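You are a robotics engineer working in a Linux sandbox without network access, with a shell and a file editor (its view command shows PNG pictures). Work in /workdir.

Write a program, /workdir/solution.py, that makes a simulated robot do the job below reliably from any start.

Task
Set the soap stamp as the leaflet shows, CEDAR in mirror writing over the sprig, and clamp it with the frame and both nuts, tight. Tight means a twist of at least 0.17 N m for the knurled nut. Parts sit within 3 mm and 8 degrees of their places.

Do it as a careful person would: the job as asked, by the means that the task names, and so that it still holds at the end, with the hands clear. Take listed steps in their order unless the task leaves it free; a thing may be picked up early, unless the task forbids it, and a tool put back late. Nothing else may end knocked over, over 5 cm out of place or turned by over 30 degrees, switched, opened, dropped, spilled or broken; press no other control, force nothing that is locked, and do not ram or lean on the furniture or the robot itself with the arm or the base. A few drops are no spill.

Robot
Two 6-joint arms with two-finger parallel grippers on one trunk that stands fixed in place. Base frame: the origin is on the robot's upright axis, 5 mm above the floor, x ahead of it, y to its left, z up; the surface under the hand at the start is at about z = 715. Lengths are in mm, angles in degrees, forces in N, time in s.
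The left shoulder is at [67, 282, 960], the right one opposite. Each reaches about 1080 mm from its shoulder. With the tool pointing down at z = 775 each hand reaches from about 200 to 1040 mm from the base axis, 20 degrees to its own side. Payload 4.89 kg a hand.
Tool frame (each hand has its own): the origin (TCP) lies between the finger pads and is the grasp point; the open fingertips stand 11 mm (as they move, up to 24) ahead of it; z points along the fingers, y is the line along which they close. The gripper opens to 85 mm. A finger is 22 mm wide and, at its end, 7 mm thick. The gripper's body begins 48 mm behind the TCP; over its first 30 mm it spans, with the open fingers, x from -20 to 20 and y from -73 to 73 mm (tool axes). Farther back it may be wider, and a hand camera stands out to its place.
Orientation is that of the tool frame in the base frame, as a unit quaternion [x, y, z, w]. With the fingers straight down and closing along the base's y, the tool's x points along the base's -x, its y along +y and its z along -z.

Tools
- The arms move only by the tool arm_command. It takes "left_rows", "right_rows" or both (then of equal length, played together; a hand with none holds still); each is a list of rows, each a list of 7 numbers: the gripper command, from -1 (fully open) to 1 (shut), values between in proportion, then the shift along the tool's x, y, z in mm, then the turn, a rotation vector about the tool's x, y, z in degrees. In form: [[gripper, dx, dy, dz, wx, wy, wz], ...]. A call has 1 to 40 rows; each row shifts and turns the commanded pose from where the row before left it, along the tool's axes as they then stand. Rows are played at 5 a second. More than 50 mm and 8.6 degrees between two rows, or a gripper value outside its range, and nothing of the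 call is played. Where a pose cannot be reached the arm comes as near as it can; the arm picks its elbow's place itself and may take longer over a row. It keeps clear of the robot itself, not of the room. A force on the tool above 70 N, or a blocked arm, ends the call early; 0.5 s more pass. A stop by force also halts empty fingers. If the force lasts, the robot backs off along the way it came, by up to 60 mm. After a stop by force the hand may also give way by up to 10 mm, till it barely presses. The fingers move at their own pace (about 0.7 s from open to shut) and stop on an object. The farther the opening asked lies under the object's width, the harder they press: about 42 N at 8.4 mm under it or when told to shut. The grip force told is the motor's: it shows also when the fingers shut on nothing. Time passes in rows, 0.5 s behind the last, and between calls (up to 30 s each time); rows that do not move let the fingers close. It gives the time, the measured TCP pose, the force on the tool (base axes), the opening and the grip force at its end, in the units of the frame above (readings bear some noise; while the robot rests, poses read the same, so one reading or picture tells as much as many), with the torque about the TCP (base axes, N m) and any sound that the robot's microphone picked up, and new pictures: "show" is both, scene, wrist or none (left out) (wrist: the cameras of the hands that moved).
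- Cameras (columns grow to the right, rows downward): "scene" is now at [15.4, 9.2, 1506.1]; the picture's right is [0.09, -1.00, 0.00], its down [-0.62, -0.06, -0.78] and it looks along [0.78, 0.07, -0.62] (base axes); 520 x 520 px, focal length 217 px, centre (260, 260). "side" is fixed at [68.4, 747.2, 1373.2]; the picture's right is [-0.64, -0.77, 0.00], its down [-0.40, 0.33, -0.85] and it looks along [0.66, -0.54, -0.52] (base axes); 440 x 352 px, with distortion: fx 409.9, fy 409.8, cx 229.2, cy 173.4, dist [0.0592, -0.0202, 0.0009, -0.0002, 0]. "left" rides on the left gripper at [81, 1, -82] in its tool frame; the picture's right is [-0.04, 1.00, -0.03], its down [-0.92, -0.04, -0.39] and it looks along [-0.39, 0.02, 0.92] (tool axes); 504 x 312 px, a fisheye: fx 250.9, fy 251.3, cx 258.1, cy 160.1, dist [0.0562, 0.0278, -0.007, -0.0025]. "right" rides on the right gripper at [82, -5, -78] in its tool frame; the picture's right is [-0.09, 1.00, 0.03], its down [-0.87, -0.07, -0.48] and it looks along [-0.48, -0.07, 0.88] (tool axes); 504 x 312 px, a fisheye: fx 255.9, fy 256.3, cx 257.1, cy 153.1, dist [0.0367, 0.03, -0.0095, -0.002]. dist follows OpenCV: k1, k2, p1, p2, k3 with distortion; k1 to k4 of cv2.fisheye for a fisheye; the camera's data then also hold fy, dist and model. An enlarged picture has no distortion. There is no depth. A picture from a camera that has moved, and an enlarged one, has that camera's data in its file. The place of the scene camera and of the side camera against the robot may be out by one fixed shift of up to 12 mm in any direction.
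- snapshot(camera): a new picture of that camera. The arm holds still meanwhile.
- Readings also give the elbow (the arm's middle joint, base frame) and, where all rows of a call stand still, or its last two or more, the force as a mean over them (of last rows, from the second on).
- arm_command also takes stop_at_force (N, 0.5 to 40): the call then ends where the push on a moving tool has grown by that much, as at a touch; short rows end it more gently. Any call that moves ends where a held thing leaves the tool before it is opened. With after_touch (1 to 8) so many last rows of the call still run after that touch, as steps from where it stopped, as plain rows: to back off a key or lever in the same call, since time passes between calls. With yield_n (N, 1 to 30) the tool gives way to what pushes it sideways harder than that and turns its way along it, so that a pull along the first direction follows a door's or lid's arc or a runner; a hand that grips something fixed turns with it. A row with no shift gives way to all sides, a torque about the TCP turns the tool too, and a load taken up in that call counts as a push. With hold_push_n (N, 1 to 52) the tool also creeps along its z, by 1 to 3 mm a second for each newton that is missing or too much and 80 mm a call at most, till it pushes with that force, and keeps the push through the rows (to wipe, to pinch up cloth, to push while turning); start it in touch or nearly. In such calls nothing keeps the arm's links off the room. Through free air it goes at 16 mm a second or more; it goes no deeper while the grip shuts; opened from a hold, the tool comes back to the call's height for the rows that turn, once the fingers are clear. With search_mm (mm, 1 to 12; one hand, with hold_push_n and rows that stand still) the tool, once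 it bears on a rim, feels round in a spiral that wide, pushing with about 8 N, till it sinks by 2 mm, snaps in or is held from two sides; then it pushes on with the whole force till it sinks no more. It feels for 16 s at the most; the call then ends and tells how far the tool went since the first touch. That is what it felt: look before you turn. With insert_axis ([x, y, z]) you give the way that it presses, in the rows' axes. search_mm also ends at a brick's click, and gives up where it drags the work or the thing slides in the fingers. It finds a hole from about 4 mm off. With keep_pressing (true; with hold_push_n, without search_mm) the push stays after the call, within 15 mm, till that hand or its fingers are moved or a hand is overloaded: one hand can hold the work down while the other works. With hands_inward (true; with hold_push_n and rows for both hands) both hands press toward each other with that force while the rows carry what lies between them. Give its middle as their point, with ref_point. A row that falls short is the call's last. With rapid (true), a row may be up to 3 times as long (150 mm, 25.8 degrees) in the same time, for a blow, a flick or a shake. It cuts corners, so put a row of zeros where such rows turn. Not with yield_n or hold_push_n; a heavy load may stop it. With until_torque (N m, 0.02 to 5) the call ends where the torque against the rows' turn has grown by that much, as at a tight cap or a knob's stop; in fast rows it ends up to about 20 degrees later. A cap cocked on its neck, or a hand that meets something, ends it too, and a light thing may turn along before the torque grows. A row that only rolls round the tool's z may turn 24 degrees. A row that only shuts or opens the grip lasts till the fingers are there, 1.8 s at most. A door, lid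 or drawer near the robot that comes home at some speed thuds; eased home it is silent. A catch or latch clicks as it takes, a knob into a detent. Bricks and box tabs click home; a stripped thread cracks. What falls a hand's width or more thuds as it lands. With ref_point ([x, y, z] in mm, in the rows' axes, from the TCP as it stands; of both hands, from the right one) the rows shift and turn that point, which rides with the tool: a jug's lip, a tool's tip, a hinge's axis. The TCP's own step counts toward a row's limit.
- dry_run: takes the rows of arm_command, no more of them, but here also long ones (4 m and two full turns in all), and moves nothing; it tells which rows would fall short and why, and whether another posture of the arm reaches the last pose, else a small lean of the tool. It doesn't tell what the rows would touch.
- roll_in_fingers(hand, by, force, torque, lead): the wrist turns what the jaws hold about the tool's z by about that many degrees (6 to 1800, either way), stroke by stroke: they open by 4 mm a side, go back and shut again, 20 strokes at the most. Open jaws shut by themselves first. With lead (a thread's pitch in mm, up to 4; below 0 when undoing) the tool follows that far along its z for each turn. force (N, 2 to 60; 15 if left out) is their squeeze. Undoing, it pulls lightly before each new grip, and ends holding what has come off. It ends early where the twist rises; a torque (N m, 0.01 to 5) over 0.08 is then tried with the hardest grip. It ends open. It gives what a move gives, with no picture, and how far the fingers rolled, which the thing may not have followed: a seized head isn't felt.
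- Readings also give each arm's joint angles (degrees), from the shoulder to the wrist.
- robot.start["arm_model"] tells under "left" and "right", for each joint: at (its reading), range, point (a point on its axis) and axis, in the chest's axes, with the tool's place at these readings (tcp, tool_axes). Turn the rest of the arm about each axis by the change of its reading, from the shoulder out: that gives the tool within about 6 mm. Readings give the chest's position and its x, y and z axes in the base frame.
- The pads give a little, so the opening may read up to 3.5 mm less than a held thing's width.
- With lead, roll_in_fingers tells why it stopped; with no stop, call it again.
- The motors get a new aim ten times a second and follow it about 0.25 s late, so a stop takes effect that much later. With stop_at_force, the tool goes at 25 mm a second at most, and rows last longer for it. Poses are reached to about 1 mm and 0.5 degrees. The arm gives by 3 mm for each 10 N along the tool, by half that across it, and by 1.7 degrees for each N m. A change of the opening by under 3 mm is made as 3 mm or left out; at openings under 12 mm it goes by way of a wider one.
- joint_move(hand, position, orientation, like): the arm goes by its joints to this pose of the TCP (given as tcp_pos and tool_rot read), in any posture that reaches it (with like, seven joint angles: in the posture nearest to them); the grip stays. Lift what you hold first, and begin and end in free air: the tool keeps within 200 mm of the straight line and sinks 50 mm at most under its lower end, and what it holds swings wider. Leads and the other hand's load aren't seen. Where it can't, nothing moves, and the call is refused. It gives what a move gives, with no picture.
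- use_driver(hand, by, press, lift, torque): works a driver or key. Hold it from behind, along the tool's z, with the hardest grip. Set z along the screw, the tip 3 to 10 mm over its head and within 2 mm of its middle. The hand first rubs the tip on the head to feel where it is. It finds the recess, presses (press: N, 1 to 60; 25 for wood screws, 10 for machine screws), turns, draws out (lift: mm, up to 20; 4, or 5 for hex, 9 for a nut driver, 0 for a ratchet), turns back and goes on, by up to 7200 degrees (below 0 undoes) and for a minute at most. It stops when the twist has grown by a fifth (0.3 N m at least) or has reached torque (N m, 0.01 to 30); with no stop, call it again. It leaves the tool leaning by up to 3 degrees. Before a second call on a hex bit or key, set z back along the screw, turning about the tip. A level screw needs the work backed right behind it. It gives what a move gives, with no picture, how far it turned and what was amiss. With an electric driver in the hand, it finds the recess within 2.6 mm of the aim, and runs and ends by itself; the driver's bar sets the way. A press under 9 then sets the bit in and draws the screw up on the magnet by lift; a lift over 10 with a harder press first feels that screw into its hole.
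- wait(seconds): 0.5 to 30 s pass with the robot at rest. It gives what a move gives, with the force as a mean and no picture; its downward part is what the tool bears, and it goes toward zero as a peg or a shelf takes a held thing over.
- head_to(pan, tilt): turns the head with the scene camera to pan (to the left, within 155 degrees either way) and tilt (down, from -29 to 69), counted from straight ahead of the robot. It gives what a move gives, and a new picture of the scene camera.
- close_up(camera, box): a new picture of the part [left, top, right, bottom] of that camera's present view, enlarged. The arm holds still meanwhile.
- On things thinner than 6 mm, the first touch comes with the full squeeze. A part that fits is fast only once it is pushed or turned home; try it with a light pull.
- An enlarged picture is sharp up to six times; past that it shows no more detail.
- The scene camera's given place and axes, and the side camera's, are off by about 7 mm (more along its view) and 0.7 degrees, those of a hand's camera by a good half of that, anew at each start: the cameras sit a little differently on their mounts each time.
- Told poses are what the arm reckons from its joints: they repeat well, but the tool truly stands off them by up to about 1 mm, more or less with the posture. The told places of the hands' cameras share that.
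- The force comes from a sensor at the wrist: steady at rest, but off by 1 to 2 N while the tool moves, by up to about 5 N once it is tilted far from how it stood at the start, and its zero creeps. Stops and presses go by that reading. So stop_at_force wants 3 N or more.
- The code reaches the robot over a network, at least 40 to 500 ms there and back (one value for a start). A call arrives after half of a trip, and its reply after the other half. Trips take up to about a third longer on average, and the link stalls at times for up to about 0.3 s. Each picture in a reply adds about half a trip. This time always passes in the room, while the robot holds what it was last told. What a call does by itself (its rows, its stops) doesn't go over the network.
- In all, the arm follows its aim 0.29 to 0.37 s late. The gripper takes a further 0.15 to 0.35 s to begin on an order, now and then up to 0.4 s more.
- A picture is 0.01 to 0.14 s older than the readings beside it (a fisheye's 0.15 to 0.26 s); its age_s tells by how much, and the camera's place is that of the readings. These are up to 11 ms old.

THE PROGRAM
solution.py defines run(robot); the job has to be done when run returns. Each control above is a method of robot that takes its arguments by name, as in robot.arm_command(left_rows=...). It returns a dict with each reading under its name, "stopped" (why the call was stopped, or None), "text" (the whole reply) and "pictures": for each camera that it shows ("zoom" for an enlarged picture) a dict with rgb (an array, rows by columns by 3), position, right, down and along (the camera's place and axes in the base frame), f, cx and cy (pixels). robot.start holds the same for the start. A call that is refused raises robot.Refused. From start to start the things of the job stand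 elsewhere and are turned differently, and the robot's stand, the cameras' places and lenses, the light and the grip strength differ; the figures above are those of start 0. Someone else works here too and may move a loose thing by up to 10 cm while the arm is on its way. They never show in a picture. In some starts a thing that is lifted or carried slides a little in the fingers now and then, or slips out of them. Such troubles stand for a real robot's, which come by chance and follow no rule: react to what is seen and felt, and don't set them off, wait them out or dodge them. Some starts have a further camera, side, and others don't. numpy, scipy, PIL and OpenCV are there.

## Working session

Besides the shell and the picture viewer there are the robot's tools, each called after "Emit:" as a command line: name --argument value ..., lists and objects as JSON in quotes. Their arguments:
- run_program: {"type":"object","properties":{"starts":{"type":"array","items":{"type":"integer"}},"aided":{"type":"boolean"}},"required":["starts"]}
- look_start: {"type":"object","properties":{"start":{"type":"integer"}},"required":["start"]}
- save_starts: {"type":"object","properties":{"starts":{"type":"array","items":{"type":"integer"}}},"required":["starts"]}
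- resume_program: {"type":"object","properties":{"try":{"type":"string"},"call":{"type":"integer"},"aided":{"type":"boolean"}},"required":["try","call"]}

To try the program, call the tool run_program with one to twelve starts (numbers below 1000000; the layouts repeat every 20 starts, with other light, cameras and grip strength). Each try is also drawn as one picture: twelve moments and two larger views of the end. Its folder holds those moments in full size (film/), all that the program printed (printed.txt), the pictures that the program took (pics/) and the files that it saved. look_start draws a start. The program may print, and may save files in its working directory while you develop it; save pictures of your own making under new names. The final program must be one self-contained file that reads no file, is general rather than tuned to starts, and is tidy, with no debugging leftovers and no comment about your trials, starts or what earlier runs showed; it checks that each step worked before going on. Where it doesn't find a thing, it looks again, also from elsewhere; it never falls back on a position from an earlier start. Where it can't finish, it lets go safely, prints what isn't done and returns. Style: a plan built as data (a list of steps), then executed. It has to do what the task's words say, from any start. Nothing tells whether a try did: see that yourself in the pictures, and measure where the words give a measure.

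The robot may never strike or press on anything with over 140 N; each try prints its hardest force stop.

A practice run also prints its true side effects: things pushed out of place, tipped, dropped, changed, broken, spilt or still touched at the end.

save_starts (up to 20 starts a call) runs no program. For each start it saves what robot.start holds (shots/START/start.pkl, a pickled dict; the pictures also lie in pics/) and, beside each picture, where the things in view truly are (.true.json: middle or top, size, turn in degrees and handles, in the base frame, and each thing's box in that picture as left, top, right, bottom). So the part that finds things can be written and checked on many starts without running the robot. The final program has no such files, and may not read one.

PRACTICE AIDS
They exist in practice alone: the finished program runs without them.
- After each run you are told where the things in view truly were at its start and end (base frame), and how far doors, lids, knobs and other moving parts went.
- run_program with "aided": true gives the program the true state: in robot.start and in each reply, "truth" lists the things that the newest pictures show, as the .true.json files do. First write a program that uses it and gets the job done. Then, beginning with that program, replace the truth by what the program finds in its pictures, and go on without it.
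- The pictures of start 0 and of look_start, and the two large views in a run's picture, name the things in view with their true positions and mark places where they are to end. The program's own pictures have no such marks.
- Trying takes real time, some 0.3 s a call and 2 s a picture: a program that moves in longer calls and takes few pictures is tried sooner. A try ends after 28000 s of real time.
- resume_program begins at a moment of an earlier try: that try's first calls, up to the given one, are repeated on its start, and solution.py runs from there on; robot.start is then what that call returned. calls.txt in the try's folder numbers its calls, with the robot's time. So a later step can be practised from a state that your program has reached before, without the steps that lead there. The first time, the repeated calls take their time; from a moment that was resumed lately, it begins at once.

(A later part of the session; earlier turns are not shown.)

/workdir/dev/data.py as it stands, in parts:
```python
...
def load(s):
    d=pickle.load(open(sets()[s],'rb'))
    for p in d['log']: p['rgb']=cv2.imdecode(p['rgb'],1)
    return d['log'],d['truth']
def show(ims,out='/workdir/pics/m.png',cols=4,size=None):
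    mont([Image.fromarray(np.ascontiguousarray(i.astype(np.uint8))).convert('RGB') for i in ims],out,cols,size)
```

```bash
cd /workdir && ls -la . src dev && wc -l src/*.py dev/*.py
```

```text
.:
total 56
drwxr-xr-x  8 agent agent  4096 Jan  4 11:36 .
drwxr-xr-x 22 root  root   4096 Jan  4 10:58 ..
drwxr-xr-x  2 agent agent  4096 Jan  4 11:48 dev
drwxr-xr-x  2 agent agent  4096 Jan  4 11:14 pics
drwxr-xr-x 23 agent agent  4096 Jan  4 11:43 runs
drwxr-xr-x 22 agent agent  4096 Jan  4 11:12 shots
-rw-r--r--  1 agent agent 12543 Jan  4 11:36 solution.py
drwxr-xr-x  2 agent agent  4096 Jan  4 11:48 src
drwxr-xr-x  3 agent agent  4096 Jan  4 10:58 start0
-rw-r--r--  1 agent agent  1030 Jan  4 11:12 tools_truth.py

dev:
total 68
drwxr-xr-x 2 agent agent  4096 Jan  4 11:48 .
drwxr-xr-x 8 agent agent  4096 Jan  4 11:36 ..
-rw-r--r-- 1 agent agent  3098 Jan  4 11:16 base.py
-rw-r--r-- 1 agent agent  3120 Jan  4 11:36 collect.py
-rw-r--r-- 1 agent agent 23774 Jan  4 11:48 core.py
-rw-r--r-- 1 agent agent   516 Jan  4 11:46 data.py
-rw-r--r-- 1 agent agent  1516 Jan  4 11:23 geo.py
-rw-r--r-- 1 agent agent   877 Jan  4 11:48 lib.py
-rw-r--r-- 1 agent agent  4603 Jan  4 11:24 measure.py
-rw-r--r-- 1 agent agent   569 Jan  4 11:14 mont.py
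-rw-r--r-- 1 agent agent  1055 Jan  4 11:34 tmp_view.py

src:
total 48
drwxr-xr-x 2 agent agent  4096 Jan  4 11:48 .
drwxr-xr-x 8 agent agent  4096 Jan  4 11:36 ..
-rw-r--r-- 1 agent agent   382 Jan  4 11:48 a2_const.py
-rw-r--r-- 1 agent agent   345 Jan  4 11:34 a_head.py
-rw-r--r-- 1 agent agent  1373 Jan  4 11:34 b_geometry.py
-rw-r--r-- 1 agent agent  4910 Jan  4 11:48 c_shapes.py
-rw-r--r-- 1 agent agent 10115 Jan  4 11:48 d_vision.py
-rw-r--r-- 1 agent agent  6650 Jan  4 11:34 e_arm.py
    8 src/a2_const.py
   12 src/a_head.py
   59 src/b_geometry.py
  121 src/c_shapes.py
  207 src/d_vision.py
  133 src/e_arm.py
   69 dev/base.py
   48 dev/collect.py
  539 dev/core.py
   11 dev/data.py
   24 dev/geo.py
   15 dev/lib.py
   80 dev/measure.py
   11 dev/mont.py
   22 dev/tmp_view.py
 1359 total
```

```bash
cd /workdir && cat src/a_head.py src/a2_const.py src/b_geometry.py src/c_shapes.py src/d_vision.py
```

```text
"""Set the soap stamp: CEDAR in mirror writing over the sprig, clamped by frame and nuts.

Lengths are in mm and angles in degrees. A pose is a 4 x 4 matrix in the base frame.
"""
import itertools
from dataclasses import dataclass

import cv2
import numpy as np
from scipy.spatial import ConvexHull
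from scipy.spatial.transform import Rotation

FULL_OPENING = 85.0
ROUGH_TABLE = 715.0

# Nominal sizes of the stamp; all of them are multiplied by one measured scale.
FACE, RELIEF = 13.7, 16.0       # a block's face and its raised sign, over the block's middle
STUD, STUD_TOP = 72.0, 17.5     # the studs, from the middle of the holder's top
BOARD, TABLE = -20.3, -32.3     # the tops of board and table, from the holder's top


# ---------------------------------------------------------------- poses

def pose(axes=np.eye(3), place=(0, 0, 0)):
    out = np.eye(4)
    out[:3, :3], out[:3, 3] = axes, place
    return out


def shift(x=0.0, y=0.0, z=0.0):
    return pose(place=(x, y, z))


def nudge(six):
    """The pose made of a shift and a rotation vector."""
    return pose(cv2.Rodrigues(np.radians(np.array(six[3:], float)))[0], six[:3])


def turn(x=0.0, y=0.0, z=0.0):
    return nudge([0, 0, 0, x, y, z])


def inverse(at):
    return pose(at[:3, :3].T, -at[:3, :3].T @ at[:3, 3])


def apply(at, points):
    return np.asarray(points, float) @ at[:3, :3].T + at[:3, 3]


def difference(first, second):
    """Shift and rotation vector that lead from one pose to another, in the first one's axes."""
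    step = inverse(first) @ second
    return np.r_[step[:3, 3], Rotation.from_matrix(step[:3, :3]).as_rotvec(degrees=True)]


def length(vectors):
    return np.linalg.norm(vectors, axis=-1)


def unit(vectors):
    return vectors / np.maximum(length(vectors), 1e-9)[..., None]


def heading(vector):
    return np.degrees(np.arctan2(vector[1], vector[0]))


def tilt(at):
    """The angle between a pose's z and the upright."""
    return np.degrees(np.arccos(np.clip(at[2, 2], -1, 1)))


def levelled(at):
    return shift(*at[:3, 3]) @ turn(z=heading(at[:3, 0]))


DOWN = turn(y=180)


# ---------------------------------------------------------------- shapes

@dataclass
class Boxes:
    """A solid made of boxes: their poses and their half sizes."""
    poses: np.ndarray
    halves: np.ndarray

    def __add__(self, other):
        return Boxes(np.concatenate([self.poses, other.poses]), np.vstack([self.halves, other.halves]))

    def moved(self, at):
        return Boxes(at @ self.poses, self.halves)

    def local(self, points):
        return (points - self.poses[:, None, :3, 3]) @ self.poses[:, :3, :3]

    def distance(self, points):
        """Distance of each point from the solid, below zero inside it."""
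        over = np.abs(self.local(points)) - self.halves[:, None]
        return (length(np.maximum(over, 0)) + np.minimum(over.max(2), 0)).min(0, initial=1e3)

    def hides(self, points, eye):
        start, half = self.local(points), self.halves[:, None] - 0.05
        ray = self.local(eye[None]) - start + 1e-9
        one, other = (-half - start) / ray, (half - start) / ray
        enter, leave = np.minimum(one, other).max(2), np.maximum(one, other).min(2)
        return ((leave > np.maximum(enter, 0)) & (enter < 1)).any(0)


NOTHING = Boxes(np.zeros((0, 4, 4)), np.zeros((0, 3)))


def limits(*extents):
    """Low and high corner from extents, each a half size or a (from, to) pair."""
    return np.array([(-e, e) if np.isscalar(e) else sorted(e) for e in extents], float).T


def box(x, y, z):
    low, high = limits(x, y, z)
    return Boxes(shift(*(low + high) / 2)[None], (high - low)[None] / 2)


def line(start, end, spacing):
    """Edge samples (place, direction) along a straight line."""
    start, end = np.array(start, float), np.array(end, float)
    count = max(int(length(end - start) / spacing), 1)
    places = start + np.outer((np.arange(count) + 0.5) / count, end - start)
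    return np.c_[places, np.tile(unit(end - start), (count, 1))]


def circle(centre, radius, count):
    angle = np.linspace(0, 2 * np.pi, count, endpoint=False)
    cos, sin, zero = np.cos(angle), np.sin(angle), np.zeros(count)
    return np.c_[centre + radius * np.c_[cos, sin, zero], -sin, cos, zero]


def cage(x, y, z, spacing):
    """Edge samples of a box, or of a rectangle where one extent is nil."""
    corners = sorted(set(itertools.product(*limits(x, y, z).T)))
    return np.vstack([line(a, b, spacing) for a, b in itertools.combinations(corners, 2)
                      if np.count_nonzero(np.subtract(a, b)) == 1])


@dataclass(eq=False)
class Shape:
    """A rigid thing: its solid and samples of the edges that a camera may see."""
    kind: str
    solid: Boxes
    edges: np.ndarray

    @property
    def points(self):
        return self.edges[:, :3]

    def scaled(self, scale):
        poses = self.solid.poses.copy()
        poses[:, :3, 3] *= scale
        return Shape(self.kind, Boxes(poses, self.solid.halves * scale),
                     self.edges * [scale, scale, scale, 1, 1, 1])

    def visible(self, at, view, cover=NOTHING):
        blockers = self.solid + cover.moved(inverse(at))
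        return self.edges[~blockers.hides(self.points, apply(inverse(at), view.eye))]


def block_shape(kind, foot, body):
    relief = box(body[0] - 2, body[1] - 2, (FACE, RELIEF))
    shank = cage(*body, (-8, FACE), 2)
    sole = cage(*foot, (-16, -8), 2)
    flush = (np.abs(sole[:, :2]) <= body).all(1) & (sole[:, 2] == -8)
    return Shape(kind, box(*body, (-9, FACE)) + box(*foot, (-16, -8)) + relief,
                 np.vstack([shank[shank[:, 2] > -8], sole[~flush]]))


def nut_shape():
    solid = sum((box(12.1, 3.25, 5.5).moved(turn(z=angle)) for angle in range(0, 180, 30)), NOTHING)
    return Shape("nut", solid, np.vstack([circle((0, 0, z), radius, count) for z in (-5.3, 5.3)
                                          for radius, count in ((12.65, 48), (3.25, 16))]))


def frame_shape():
    solid = sum((box((side * 34.5, side * 85), 29, 4) + box(85, (side * 23.7, side * 29), 4)
                 for side in (-1, 1)), NOTHING)
    holes = [circle((side * STUD, 0, 3.9), 3.5, 10) for side in (-1, 1)]
    return Shape("frame", solid, np.vstack([cage(85, 29, 3.96, 5), cage(34.5, 23.7, 3.96, 5), *holes]))


def holder_shape():
    """The holder's origin is the middle of its top; x runs along the row of letters."""
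    top = (0, 0)
    edges = [cage(90, 37.8, top, 5), cage(33.7, (1, 26), top, 4), cage(25.7, (-26, -5), top, 4)]
    for side in (-1, 1):
        edges += [line((side * 36, y, 0), (side * 88, y, 0), 8) for y in (-26, -5, 1, 26)]
        edges += [line((side * 90, y, 0), (side * 90, y, -10), 4) for y in (-37.8, 37.8)]
        edges += [line((-65, side * 37.8, BOARD), (65, side * 37.8, BOARD), 8),
                  line((side * 90, -18, BOARD), (side * 90, 18, BOARD), 8),
                  circle((side * STUD, 0, STUD_TOP), 2, 6)]
    return Shape("holder", box(90, 37.8, (BOARD, 0)), np.vstack(edges))


# ---------------------------------------------------------------- pictures

DIRECTIONS = 12


def camera_pose(picture):
    axes = np.column_stack([picture["right"], picture["down"], picture["along"]])
    return pose(Rotation.from_matrix(axes).as_matrix(), picture["position"])


def picture_box(lens, camera, points, margin):
    """The part of a camera's full picture that shows the points and a margin around them."""
    seen = np.atleast_2d(apply(inverse(camera), points))
    flat = seen[:, :2] / np.maximum(seen[:, 2:], 20)
    low, high = flat.min(0), flat.max(0)
    half = (high - low).max() / 2 + margin / max(seen[:, 2].mean(), 20)
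    rim = (low + high) / 2 + half * np.array([[-1, 0], [1, 0], [0, -1], [0, 1]])
    if lens.get("model") == "fisheye":
        rim = cv2.fisheye.distortPoints(rim[None], np.eye(3), np.array(lens["dist"], float))[0]
    rim = rim * lens["f"] + [lens["cx"], lens["cy"]]
    size = np.array(lens["rgb"].shape[1::-1])
    return np.r_[np.clip(rim.min(0), 0, size - 30), np.clip(rim.max(0), 30, size)].tolist()


def blur(image, sigma):
    return cv2.GaussianBlur(image, (0, 0), sigma)


def sample(image, pixels, how=cv2.INTER_LINEAR):
    pixels = pixels.astype(np.float32)
    return cv2.remap(image, pixels[..., 0], pixels[..., 1], how, borderMode=cv2.BORDER_CONSTANT)


def slopes(image):
    return [cv2.Scharr(image, -1, *order, scale=1 / 32) for order in ((1, 0), (0, 1))]


def evidence(strength):
    """Maps an edge's strength, in units of the grain, to a vote between 0 and 1."""
    return 1 - np.exp(-np.maximum(strength - 0.7, 0) / 3)


class View:
    """An enlarged, undistorted picture with the pose of its camera."""

    def __init__(self, picture, camera_error):
        self.told = camera_pose(picture)
        self.camera = self.told @ camera_error
        self.focal, self.centre = picture["f"], np.array([picture["cx"], picture["cy"]])
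        self.rgb = blur(picture["rgb"].astype(np.float32), 0.7)
        self.size = np.array(self.rgb.shape[1::-1])
        red, green, blue = np.moveaxis(self.rgb, 2, 0)
        grey = (red + green + blue) / 3
        light = blur(grey, 4)[..., None] + 40
        opponents = np.dstack([grey, red - green, green - blue])
        fine = [slope / light for slope in slopes(opponents)]
        grain = np.median(np.hypot(*fine), axis=(0, 1)) + np.float32([0.004, 0.002, 0.002])
        self.slopes = [slope / grain for slope in fine]
        self.shading = length(np.hypot(*slopes(blur(opponents, 3.5))) / light / grain)

    @property
    def eye(self):
        return self.camera[:3, 3]

    def pixels(self, seen):
        return seen[..., :2] / np.maximum(seen[..., 2:], 1) * self.focal + self.centre

    def project(self, points):
        return self.pixels(apply(inverse(self.camera), points))

    def shows(self, pixels, border=4):
        return ((pixels > border) & (pixels < self.size - 1 - border)).all(-1)

    def ground(self, pixel, height):
        """Where the ray through a pixel comes down to the given height."""
        ray = self.camera[:3, :3] @ np.r_[(pixel - self.centre) / self.focal, 1]
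        return self.eye + ray * (height - self.eye[2]) / min(ray[2], -1e-3)

    def magnification(self, point):
        return self.focal / max(apply(inverse(self.camera), point)[2], 20)

    def trace(self, edges, in_camera):
        """Pixels and unit normals of edge samples."""
        pixels = self.pixels(apply(in_camera, edges[:, :3]))
        ahead = self.pixels(apply(in_camera, edges[:, :3] + 0.1 * edges[:, 3:]))
        return pixels, unit(ahead - pixels)[:, ::-1] * [1, -1]

    def nearest_edges(self, pixels, normals, reach):
        """For each sample, the offset along its normal to the likeliest edge, and that edge's vote."""
        offsets = np.arange(-2.5 * reach - 1, 2.5 * reach + 1.1, max(0.25, reach / 20))
        spots = pixels[:, None] + offsets[None, :, None] * normals[:, None]
        along = normals[:, None, ::-1] * [1, -1]
        across, down = (sum(sample(slope, spots + step * along, cv2.INTER_CUBIC) for step in (-2, 0, 2)) / 3
                        for slope in self.slopes)
        strength = crispness(across, down, normals[:, None, None, 0], normals[:, None, None, 1],
                             sample(self.shading, spots))
        peak = (strength >= np.roll(strength, 1, 1)) & (strength > np.roll(strength, -1, 1))
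        merit = peak * np.maximum(strength, 0) ** 0.6 * np.exp(-0.5 * (offsets / reach) ** 2)
        best = merit.argmax(1)
        return offsets[best], evidence((strength * peak)[np.arange(len(best)), best])

    def edge_maps(self, cell):
        """Votes for an edge of each direction nearby, on a grid of cells so many pixels wide."""
        maps = []
        spread = cv2.getStructuringElement(cv2.MORPH_ELLIPSE, (2 * int(cell * 0.7) + 1,) * 2)
        for angle in np.arange(DIRECTIONS, dtype=np.float32) * np.pi / DIRECTIONS:
            votes = blur(evidence(crispness(*self.slopes, np.cos(angle), np.sin(angle), self.shading)), 1)
            votes = cv2.resize(cv2.dilate(votes, spread), None, fx=1 / cell, fy=1 / cell,
                               interpolation=cv2.INTER_AREA)
            maps.append(blur(votes, 0.7) - 0.8 * blur(votes, 4))
        return np.array(maps, np.float32)

    def brass(self):
        """How strongly yellow each pixel is, whatever the light."""
        red, green, blue = np.moveaxis(self.rgb, 2, 0)
        return (np.minimum(red, green) - blue) / (np.minimum(red, green) + 12)


def crispness(across, down, cos, sin, shading):
    """Strength of a sharp edge with the given normal; soft shadows and wood grain count for little."""
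    return length(across * cos + down * sin) - 0.8 * length(across * sin - down * cos) - 0.8 * shading


# ---------------------------------------------------------------- finding and fitting shapes

def search(shape, views, attitudes, places, grain, keep):
    """Try the shape in all attitudes at all places, which lie close together.

    Gives the best (score, pose) pairs, one for each attitude at most.
    """
    middle = places.mean(0)
    prepared = []
    for view in views:
        cell = max(grain * view.magnification(middle), 1.0)
        spots = (view.project(places) + 0.5) / cell - 0.5
        corner = np.floor(spots.min(0))
        columns, rows = np.round(spots - corner).astype(int).T
        size = (rows.max() + 1, columns.max() + 1)
        padded = np.pad(view.edge_maps(cell), ((0, 0), (size[0],) * 2, (size[1],) * 2))
        windows = np.lib.stride_tricks.sliding_window_view(padded, size, axis=(1, 2))
        prepared.append((view, cell, corner + size[::-1], windows, rows * size[1] + columns))
    found = []
    for attitude in attitudes:
        at, total = shift(*middle) @ attitude, 0
        for view, cell, corner, windows, spots in prepared:
            pixels, normals = view.trace(shape.visible(at, view), inverse(view.camera) @ at)
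            columns, rows = np.round((pixels - view.project(middle)) / cell + corner).astype(int).T
            direction = np.round(heading(normals.T) / 180 * DIRECTIONS).astype(int) % DIRECTIONS
            votes = windows[direction, np.clip(rows, 0, windows.shape[1] - 1),
                            np.clip(columns, 0, windows.shape[2] - 1)]
            total = total + votes.mean(0).ravel()[spots] / len(views)
        found.append((total.max(), shift(*places[total.argmax()]) @ attitude))
    return sorted(found, key=lambda item: -item[0])[:keep]


def grid(middle, reach, step):
    axes = [np.arange(-(r // step), r // step + 1) * step for r in reach]
    return np.stack(np.meshgrid(*axes), -1).reshape(-1, 3) + middle


def adjust(views, edges_in, in_camera, spreads, reaches):
    """Pull edge samples onto the pictures' edges by varying some parameters around zero.

    edges_in(values, view) gives the visible samples and in_camera(values, view) their transform.
    Gives the values and, for each view, the share of the samples that lie on an edge.
    """
    spreads = np.array(spreads, float)
    values = np.zeros(len(spreads))
    probes = np.diag(np.minimum(spreads, 1) * 0.01)
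    for reach in reaches:
        system, wanted, shares = [np.diag(1 / spreads)], [-values / spreads], []
        for view in views:
            edges, transform = edges_in(values, view), in_camera(values, view)
            edges = edges[view.shows(view.trace(edges, transform)[0])]
            if len(edges) < 12:
                shares.append(0.0)
                continue
            pixels, normals = view.trace(edges, transform)
            width = max(reach * view.focal / apply(transform, edges[:, :3])[:, 2].mean(), 1.0)
            offsets, votes = view.nearest_edges(pixels, normals, width)
            shares.append(np.mean(votes * np.exp(-0.25 * (offsets / width) ** 2)))
            moved = [view.pixels(apply(in_camera(values + probe, view), edges[:, :3])) for probe in probes]
            jacobian = ((np.array(moved) - pixels) * normals).sum(2).T / probes.diagonal()
            weights = np.sqrt(votes / (1 + (1.5 * offsets / width) ** 2)) / width
            system.append(jacobian * weights[:, None])
            wanted.append(offsets * weights)
        values = values + np.linalg.lstsq(np.vstack(system), np.concatenate(wanted), rcond=None)[0]
    return values, np.array(shares)


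def narrowing(first, last=0.35):
    return [*np.geomspace(first, last, int(np.log(first / last) * 4) + 2), last, last]


def fit(shape, at, views, reach, spreads=(10, 10, 10, 20, 20, 20), cover=NOTHING, axes=np.eye(4)):
    """Refine a pose; spreads tell how far it may be off along and about the given axes.

    Gives the pose and the share of its edges that the pictures confirm.
    """
    pivot = pose(axes[:3, :3], at[:3, 3])
    rest = inverse(pivot) @ at
    values, shares = adjust(views, lambda v, view: shape.visible(pivot @ nudge(v) @ rest, view, cover),
                            lambda v, view: inverse(view.camera) @ pivot @ nudge(v) @ rest,
                            spreads, narrowing(reach))
    return pivot @ nudge(values) @ rest, shares.mean()
```

```bash
cd /workdir && cat src/e_arm.py dev/lib.py dev/data.py dev/collect.py dev/tmp_view.py tools_truth.py
```

```text
# ---------------------------------------------------------------- arms

def fingertip(gap):
    """How far the fingertips stand ahead of the TCP at this opening."""
    return np.sqrt(53.5 ** 2 - (gap / 2 - 7) ** 2) - 29.2


def hand_spheres(gap):
    """Spheres (x, y, z, radius) in the tool frame that outline the gripper."""
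    tip, half = fingertip(gap), gap / 2
    finger = [(x, half + y, tip - z, 0) for x in (-11, -5.5, 0, 5.5, 11) for y in (0, 7)
              for z in (0, 6, 12, 20, 28, 37)]
    finger += [(x, half + 13.5, tip - z, 0) for x in (-7, 0, 7) for z in (9, 16, 24, 32)]
    finger += [(0, half + 9, tip - 46, 14), (0, half + 24, tip - 48, 12),
               (0, half / 2 + 38, tip - 72, 14), (0, 48 + half / 4, -80, 16),
               (0, half / 2 + 12, -55, 20)]
    finger = np.array(finger, float)
    body = [(0, 0, -68, 20), (-40, 0, -100, 24)] + [(0, 0, z, 45) for z in range(-120, -280, -30)]
    return np.vstack([finger, finger * [1, -1, 1, 1], body])


class Arm:
    """One arm with its gripper and its hand camera."""

    def __init__(self, robot, side):
        self.robot, self.side = robot, side
        self.opening = FULL_OPENING
        self.read(robot.start)
        self.lens = robot.start["pictures"][side]
        self.mount = inverse(self.tool) @ camera_pose(self.lens)
        self.camera_error = np.eye(4)
        model = robot.start["arm_model"][side]
        points, axes = np.array(model["point"]), np.array(model["axis"])
        flat = points - np.outer(points @ axes[1], axes[1])
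        self.base = points[0] + robot.start["chest position"]
        self.span = length(flat[3] - flat[1]) + length(flat[4] - flat[3])
        self.aside = (points[5] - points[0]) @ axes[1]
        self.wrist_link = abs((points[6] - points[5]) @ axes[5])
        self.hand_link = abs((np.array(model["tcp"]) - points[5]) @ axes[6])
        outward = np.sign(self.base[1])
        self.rest = shift(400, outward * 600, 950) @ turn(z=outward * 40) @ DOWN

    def read(self, reply):
        rotation = Rotation.from_quat(reply[self.side + "_tool_rot"])
        self.tool = pose(rotation.as_matrix(), reply[self.side + "_tcp_pos"])
        self.gap = reply[self.side + "_finger_gap"]
        self.force = np.array(reply[self.side + "_wrist_force"], float)
        return reply

    def posture(self, tool):
        """Swing, pitch, side lean and roll for a tool pose; the reach to spare; the wrist's place."""
        pivot = tool[:3, 3] - self.hand_link * tool[:3, 2] - self.base
        radius = max(length(pivot[:2]), abs(self.aside) + 1)
        swing = heading(pivot) - np.degrees(np.arcsin(self.aside / radius))
        rest = turn(z=-swing) @ tool @ DOWN
        angles = np.degrees([np.arctan2(rest[0, 2], rest[2, 2]), -np.arcsin(np.clip(rest[1, 2], -1, 1)),
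                             np.arctan2(rest[1, 0], rest[1, 1])])
        plane = turn(z=swing) @ turn(y=angles[0])
        wrist = pivot - self.wrist_link * plane[:3, 0]
        spare = self.span - length(wrist - self.aside * plane[:3, 1])
        return np.r_[swing, angles], spare, self.base + wrist

    def reaches(self, tool, margin=4):
        (_, pitch, lean, roll), spare, _ = self.posture(tool)
        return margin < spare < 560 and abs(pitch) < 65 and abs(lean) < 68 and abs(roll) < 166

    def spheres(self, tool, gap):
        """Spheres in the base frame that outline gripper, camera and wrist."""
        local = np.vstack([hand_spheres(gap), [*apply(self.mount, [0, 0, -16]), 24]])
        angles, _, wrist = self.posture(tool)
        across = turn(z=angles[0])[:3, 1] * self.aside
        joints = [[*(wrist - part * across), 62] for part in (0, 0.5, 1)]
        return np.vstack([np.c_[apply(tool, local[:, :3]), local[:, 3]], joints])

    def swing_path(self, start, end):
        """Poses from one pose to another that keep the wrist in range and the tool in reach."""
        first, last = self.posture(start)[0], self.posture(end)[0]
        count = int(max(length(end[:3, 3] - start[:3, 3]) / 40, np.abs(last - first).sum() / 8)) + 1
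        path = []
        for part in np.arange(1, count) / count:
            swing, pitch, lean, roll = first + part * (last - first)
            tool = (shift(*(start + part * (end - start))[:3, 3]) @ turn(z=swing) @ turn(y=pitch)
                    @ turn(x=lean) @ turn(z=roll) @ DOWN)
            path.append(self.within_reach(tool))
        return path + [end]

    def within_reach(self, tool):
        angles, spare, _ = self.posture(tool)
        return shift(*turn(z=angles[0])[:3, 0] * min(0.0, spare - 4)) @ tool

    def rows(self, path, stride):
        rows, start = [], self.tool
        grip = 1 - 2 * self.opening / FULL_OPENING
        for end in path:
            step = difference(start, end)
            count = int(max(length(step[:3]) / stride, length(step[3:]) / 8.4)) + 1
            for done in range(count):
                axes = turn(*step[3:] * done / count)[:3, :3]
                rows.append([grip, *(axes.T @ step[:3] / count), *(step[3:] / count)])
            start = end
        return rows

    def follow(self, path, stride=45, pause=2, **options):
        """Move through the poses and stand still for some rows. Tells why it stopped early, if it did."""
        rows = self.rows(path, stride) + self.rows([self.tool] * pause, stride)
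        for first in range(0, len(rows), 40):
            part = np.array(rows[first:first + 40]).tolist()
            reply = self.read(self.robot.arm_command(**{self.side + "_rows": part}, **options))
            if reply["stopped"]:
                return reply["stopped"]
        return None

    def set_fingers(self, opening):
        self.opening = float(np.clip(opening, 0, FULL_OPENING))
        self.follow([], pause=6)

    def camera_at(self, tool):
        return tool @ self.mount @ self.camera_error

    def close_up(self, points, margin):
        """An enlarged picture of the hand camera that shows the points and a margin around them."""
        box = picture_box(self.lens, self.camera_at(self.tool), points, margin)
        picture = self.robot.close_up(camera=self.side, box=box)["pictures"]["zoom"]
        self.tool = camera_pose(picture) @ inverse(self.mount)
        return View(picture, self.camera_error)

    def viewpoint(self, target, bearing, slant, distance):
        """The tool pose from which the camera looks at the target, slanted from the upright."""
        own_slant = np.degrees(np.arcsin(-self.mount[0, 2]))
        axes = turn(z=bearing) @ DOWN @ turn(y=own_slant - slant)
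        return shift(*(target - apply(self.camera_at(axes), [0, 0, distance]))) @ axes

import glob,sys,types,os
os.environ.setdefault('OMP_NUM_THREADS','1'); os.environ.setdefault('OPENBLAS_NUM_THREADS','1')
_src=''.join(open(f).read() for f in ['/workdir/src/a_head.py','/workdir/src/a2_const.py']+[f for f in sorted(glob.glob('/workdir/src/*.py')) if '/a' not in f[10:]]).rstrip()+'\n'
open('/workdir/dev/core.py','w').write(_src)
from core import *
from data import *
import time
cv2.setNumThreads(1)
def draw(view,items,z=1,cover=NOTHING):
    im=cv2.resize(view.rgb.astype(np.uint8),None,fx=z,fy=z)
    for (shape,at),col in zip(items,[(255,0,0),(0,255,0),(0,128,255),(255,0,255)]*5):
        for u in view.project(apply(at,shape.visible(at,view,cover)[:,:3])):
            if np.abs(u).max()<2000: cv2.circle(im,tuple(np.round(((u+.5)*z-.5)*16).astype(int)),18,col,-1,cv2.LINE_AA,4)
    return im
np.set_printoptions(suppress=True,precision=2,linewidth=160)
import pickle,glob,cv2,numpy as np,re
from PIL import Image
from mont import mont
def sets():
    return {int(re.search(r'start(\d+)',f).group(1)):f for f in sorted(glob.glob('/workdir/runs/*/data.pkl'))}
def load(s):
    d=pickle.load(open(sets()[s],'rb'))
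    for p in d['log']: p['rgb']=cv2.imdecode(p['rgb'],1)
    return d['log'],d['truth']
def show(ims,out='/workdir/pics/m.png',cols=4,size=None):
    mont([Image.fromarray(np.ascontiguousarray(i.astype(np.uint8))).convert('RGB') for i in ims],out,cols,size)
import pickle
def run(robot):
    arms = {s: Arm(robot, s) for s in ('left', 'right')}
    log = []
    def keep(tag, pic, **k):
        pic = dict(pic); pic['rgb'] = cv2.imencode('.png', pic['rgb'])[1]
        log.append(dict(pic, tag=tag, **k))
    def move(a, T):
        z = max(a.tool[2, 3], T[2, 3], 850)
        up = a.within_reach(shift(z=z - a.tool[2, 3]) @ a.tool); over = a.within_reach(shift(z=z - T[2, 3]) @ T)
        st = a.follow([up] + a.swing_path(up, over) + [T], pause=3)
        d = difference(a.tool, T)
        if st or length(d[:3]) > 2.5: print('MISS', st, d.round(1), a.posture(T)[:2])
    for a in arms.values(): move(a, a.rest)
    r = robot.head_to(pan=0, tilt=44)
    T = r['truth']; lens = r['pictures']['scene']; keep('scene', lens)
    for c, m in (([800, 0, 730], 700), ([800, 0, 730], 400)):
        r = robot.close_up(camera='scene', box=picture_box(lens, camera_pose(lens), c, m)); keep('survey', r['pictures']['zoom'])
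        T += [t for t in r['truth'] if not any(o['centre'] == t['centre'] and o['name'] == t['name'] for o in T)]
    get = lambda n: [t for t in T if t['name'] == n]
    add = lambda tr: T.extend([t for t in tr if not any(o['centre'] == t['centre'] and o['name'] == t['name'] for o in T)])
    add(robot.start['truth'])
    H = np.array(get('clamp frame')[0]['centre']) + [-50, 245, 3]
    if get('type holder'): H = np.array(get('type holder')[0]['centre'])
    for tag, c, m in (('leaflet', [245, 360, 100], 270), ('tile', [0, 310, 0], 200), ('tile', [0, 0, 0], 200), ('tile', [0, -310, 0], 200)):
        keep(tag, robot.close_up(camera='scene', box=picture_box(lens, camera_pose(lens), H + c, m))['pictures']['zoom'])
    if not get('type holder'):
        a = arms['left']; move(a, a.viewpoint(H, heading(H - a.base), 45, 250)); add(robot.snapshot(camera='left')['truth'])
        if get('type holder'): H = np.array(get('type holder')[0]['centre'])
    def view(a, c, b, sl, d, m, tag, **k):
        b0 = heading(c - a.base)
        for db, ds in ((0, 0), (0, 10), (-b * .3, 10), (-b * .5, 15), (-b * .7, 25), (-b, 30)):
            V = a.viewpoint(c, b0 + b + db, sl + ds, d)
            if a.reaches(V, 10):
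                move(a, V); keep(tag, a.close_up(k.pop('at', c), m).picture, side=a.side, **k); return
        print('no view', tag)
    for s, a in arms.items():
        t = turn(z=heading(H - a.base))[:3, 1]
        for b, sl, d, off in ((-80, 25, 220, 0), (0, 40, 250, 70), (0, 15, 250, -70), (80, 25, 220, 0)):
            view(a, H + off * t, b, sl, d, 115, 'holder', at=H)
        for i, t in enumerate(T):
            c = np.array(t['centre'])
            if t['name'] in ('letter block', 'sprig block', 'knurled nut', 'clamp frame') and min(arms.values(), key=lambda x: length((x.base - c)[:2])) is a:
                aim = c + np.random.uniform(-4, 4, 3)
                for b, sl in ((-60, 35), (0, 15), (60, 35)):
                    view(a, aim, b, sl, 230 if t['name'][0] == 'c' else 200, 105 if t['name'][0] == 'c' else 48, t['name'], index=i)
        move(a, a.rest)
    pickle.dump(dict(log=log, truth=T), open('data.pkl', 'wb'))
FULL_OPENING = 85.0

def camera_pose(picture):
    axes = np.column_stack([picture["right"], picture["down"], picture["along"]])
    return pose(Rotation.from_matrix(axes).as_matrix(), picture["position"])


def picture_box(lens, camera, points, margin):
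    """The part of a camera's full picture that shows the points and a margin around them."""
    seen = np.atleast_2d(apply(inverse(camera), points))
    flat = seen[:, :2] / np.maximum(seen[:, 2:], 20)
    low, high = flat.min(0), flat.max(0)
    half = (high - low).max() / 2 + margin / max(seen[:, 2].mean(), 20)
    rim = (low + high) / 2 + half * np.array([[-1, 0], [1, 0], [0, -1], [0, 1]])
    if lens.get("model") == "fisheye":
        rim = cv2.fisheye.distortPoints(rim[None], np.eye(3), np.array(lens["dist"], float))[0]
    rim = rim * lens["f"] + [lens["cx"], lens["cy"]]
    size = np.array(lens["rgb"].shape[1::-1])
    return np.r_[np.clip(rim.min(0), 0, size - 30), np.clip(rim.max(0), 30, size)].tolist()

class View:
    def __init__(self, picture, error): self.picture = picture
import json,pickle,numpy as np
def truth(s):
    out=[]
    for c in ['scene','left','right','side']:
        try: d=json.load(open(f'shots/{s}/pics/000_{c}.true.json'))
        except Exception: continue
        for t in d['things']:
            if not any(o['name']==t['name'] and o['centre']==t['centre'] for o in out): out.append(t)
    return out
if __name__=='__main__':
  for s in range(20):
    d=pickle.load(open(f'shots/{s}/start.pkl','rb'))
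    print('---',s,d['left_tcp_pos'],d['right_tcp_pos'],d['head pan, tilt'],list(d['pictures']))
    T=truth(s)
    h=[t for t in T if t['name']=='type holder'][0]
    a=np.radians(h['yaw']);R=np.array([[np.cos(a),np.sin(a)],[-np.sin(a),np.cos(a)]])
    for t in T:
        rel=R@(np.array(t['centre'][:2])-h['centre'][:2])
        print('  ',t['name'][:8],[int(x) for x in t['centre']],[int(x) for x in t['size']],int(t['yaw']),t['tilt'] or '', 'rel',rel.round().astype(int), {k:v for k,v in t.items() if k not in('name','centre','size','yaw','tilt','foot_top_z','box')} or '')
```

View /workdir/start0/pics/000_scene.png

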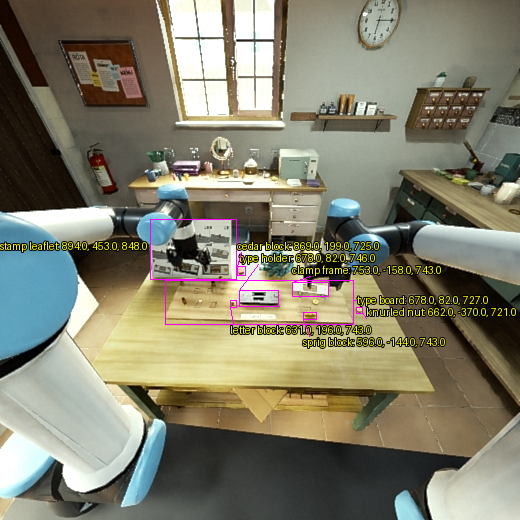

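```bash
cd /workdir/dev && cat mont.py && cat > t1.py <<'E'
from lib import *
log,T=load(1)
print([(p['tag'],p.get('side'),p.get('index')) for p in log])
for t in T: print({k:v for k,v in t.items() if k!='box'})
show([p['rgb'] for p in log if p['tag'] in('survey','leaflet','tile')],cols=3)
E
python t1.py
```

```text
import sys
from PIL import Image
def mont(files,out,cols=3,size=None):
    ims=[Image.open(f).convert('RGB') if isinstance(f,str) else f for f in files]
    if size: ims=[i.resize((size,int(i.size[1]*size/i.size[0])),Image.LANCZOS) for i in ims]
    w=max(i.size[0] for i in ims);h=max(i.size[1] for i in ims)
    W=Image.new('RGB',(w*min(cols,len(ims)),h*((len(ims)+cols-1)//cols)))
    for k,i in enumerate(ims): W.paste(i,((k%cols)*w,(k//cols)*h))
    W.save(out)
if __name__=='__main__':
    mont(sys.argv[4:],sys.argv[1],int(sys.argv[2]),int(sys.argv[3]) or None)
[('scene', None, None), ('survey', None, None), ('survey', None, None), ('leaflet', None, None), ('tile', None, None), ('tile', None, None), ('tile', None, None), ('holder', 'left', None), ('holder', 'left', None), ('holder', 'left', None), ('holder', 'left', None), ('letter block', 'left', 0), ('letter block', 'left', 0), ('letter block', 'left', 0), ('letter block', 'left', 1), ('letter block', 'left', 1), ('letter block', 'left', 1), ('letter block', 'left', 2), ('letter block', 'left', 2), ('letter block', 'left', 2), ('letter block', 'left', 3), ('letter block', 'left', 3), ('letter block', 'left', 3), ('letter block', 'left', 4), ('letter block', 'left', 4), ('letter block', 'left', 4), ('holder', 'right', None), ('holder', 'right', None), ('holder', 'right', None), ('holder', 'right', None), ('sprig block', 'right', 5), ('sprig block', 'right', 5), ('sprig block', 'right', 5), ('clamp frame',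 'right', 6), ('clamp frame', 'right', 6), ('clamp frame', 'right', 6), ('knurled nut', 'right', 7), ('knurled nut', 'right', 7), ('knurled nut', 'right', 7), ('knurled nut', 'right', 8), ('knurled nut', 'right', 8), ('knurled nut', 'right', 8)]
{'name': 'letter block', 'centre': [966.0, 279.0, 749.0], 'size': [13.0, 24.0, 32.0], 'yaw': 153.0, 'tilt': 0, 'foot_top_z': [734.0, 765.0]}
{'name': 'letter block', 'centre': [858.0, 407.0, 749.0], 'size': [13.0, 24.0, 32.0], 'yaw': -36.0, 'tilt': 0, 'foot_top_z': [734.0, 765.0]}
{'name': 'letter block', 'centre': [923.0, 392.0, 749.0], 'size': [13.0, 24.0, 32.0], 'yaw': -71.0, 'tilt': 0, 'foot_top_z': [734.0, 765.0]}
{'name': 'letter block', 'centre': [776.0, 285.0, 749.0], 'size': [13.0, 24.0, 32.0], 'yaw': -104.0, 'tilt': 0, 'foot_top_z': [734.0, 765.0]}
{'name': 'letter block', 'centre': [946.0, 326.0, 740.0], 'size': [13.0, 24.0, 32.0], 'yaw': 22.0, 'tilt': 90, 'foot_top_z': [734.0, 746.0]}
{'name': 'sprig block', 'centre': [776.0, -231.0, 744.0], 'size': [49.0, 20.0, 32.0], 'yaw': -34.0, 'tilt': 19, 'foot_top_z': [721.0, 767.0]}
{'name': 'clamp frame', 'centre': [936.0, -197.0, 749.0], 'size': [168.0, 57.0, 8.0], 'yaw': -44.0, 'tilt': 0, 'foot_top_z': [745.0, 753.0]}
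{'name': 'knurled nut', 'centre': [869.0, -318.0, 739.0], 'size': [25.0, 25.0, 11.0], 'yaw': 64.0, 'tilt': 0, 'foot_top_z': [734.0, 744.0]}
{'name': 'knurled nut', 'centre': [813.0, -270.0, 739.0], 'size': [25.0, 25.0, 11.0], 'yaw': 168.0, 'tilt': 0, 'foot_top_z': [734.0, 744.0]}
{'name': 'type holder', 'centre': [881.0, 46.0, 752.0], 'size': [178.0, 75.0, 38.0], 'yaw': -83.0, 'tilt': 0, 'foot_top_z': [734.0, 771.0]}
```

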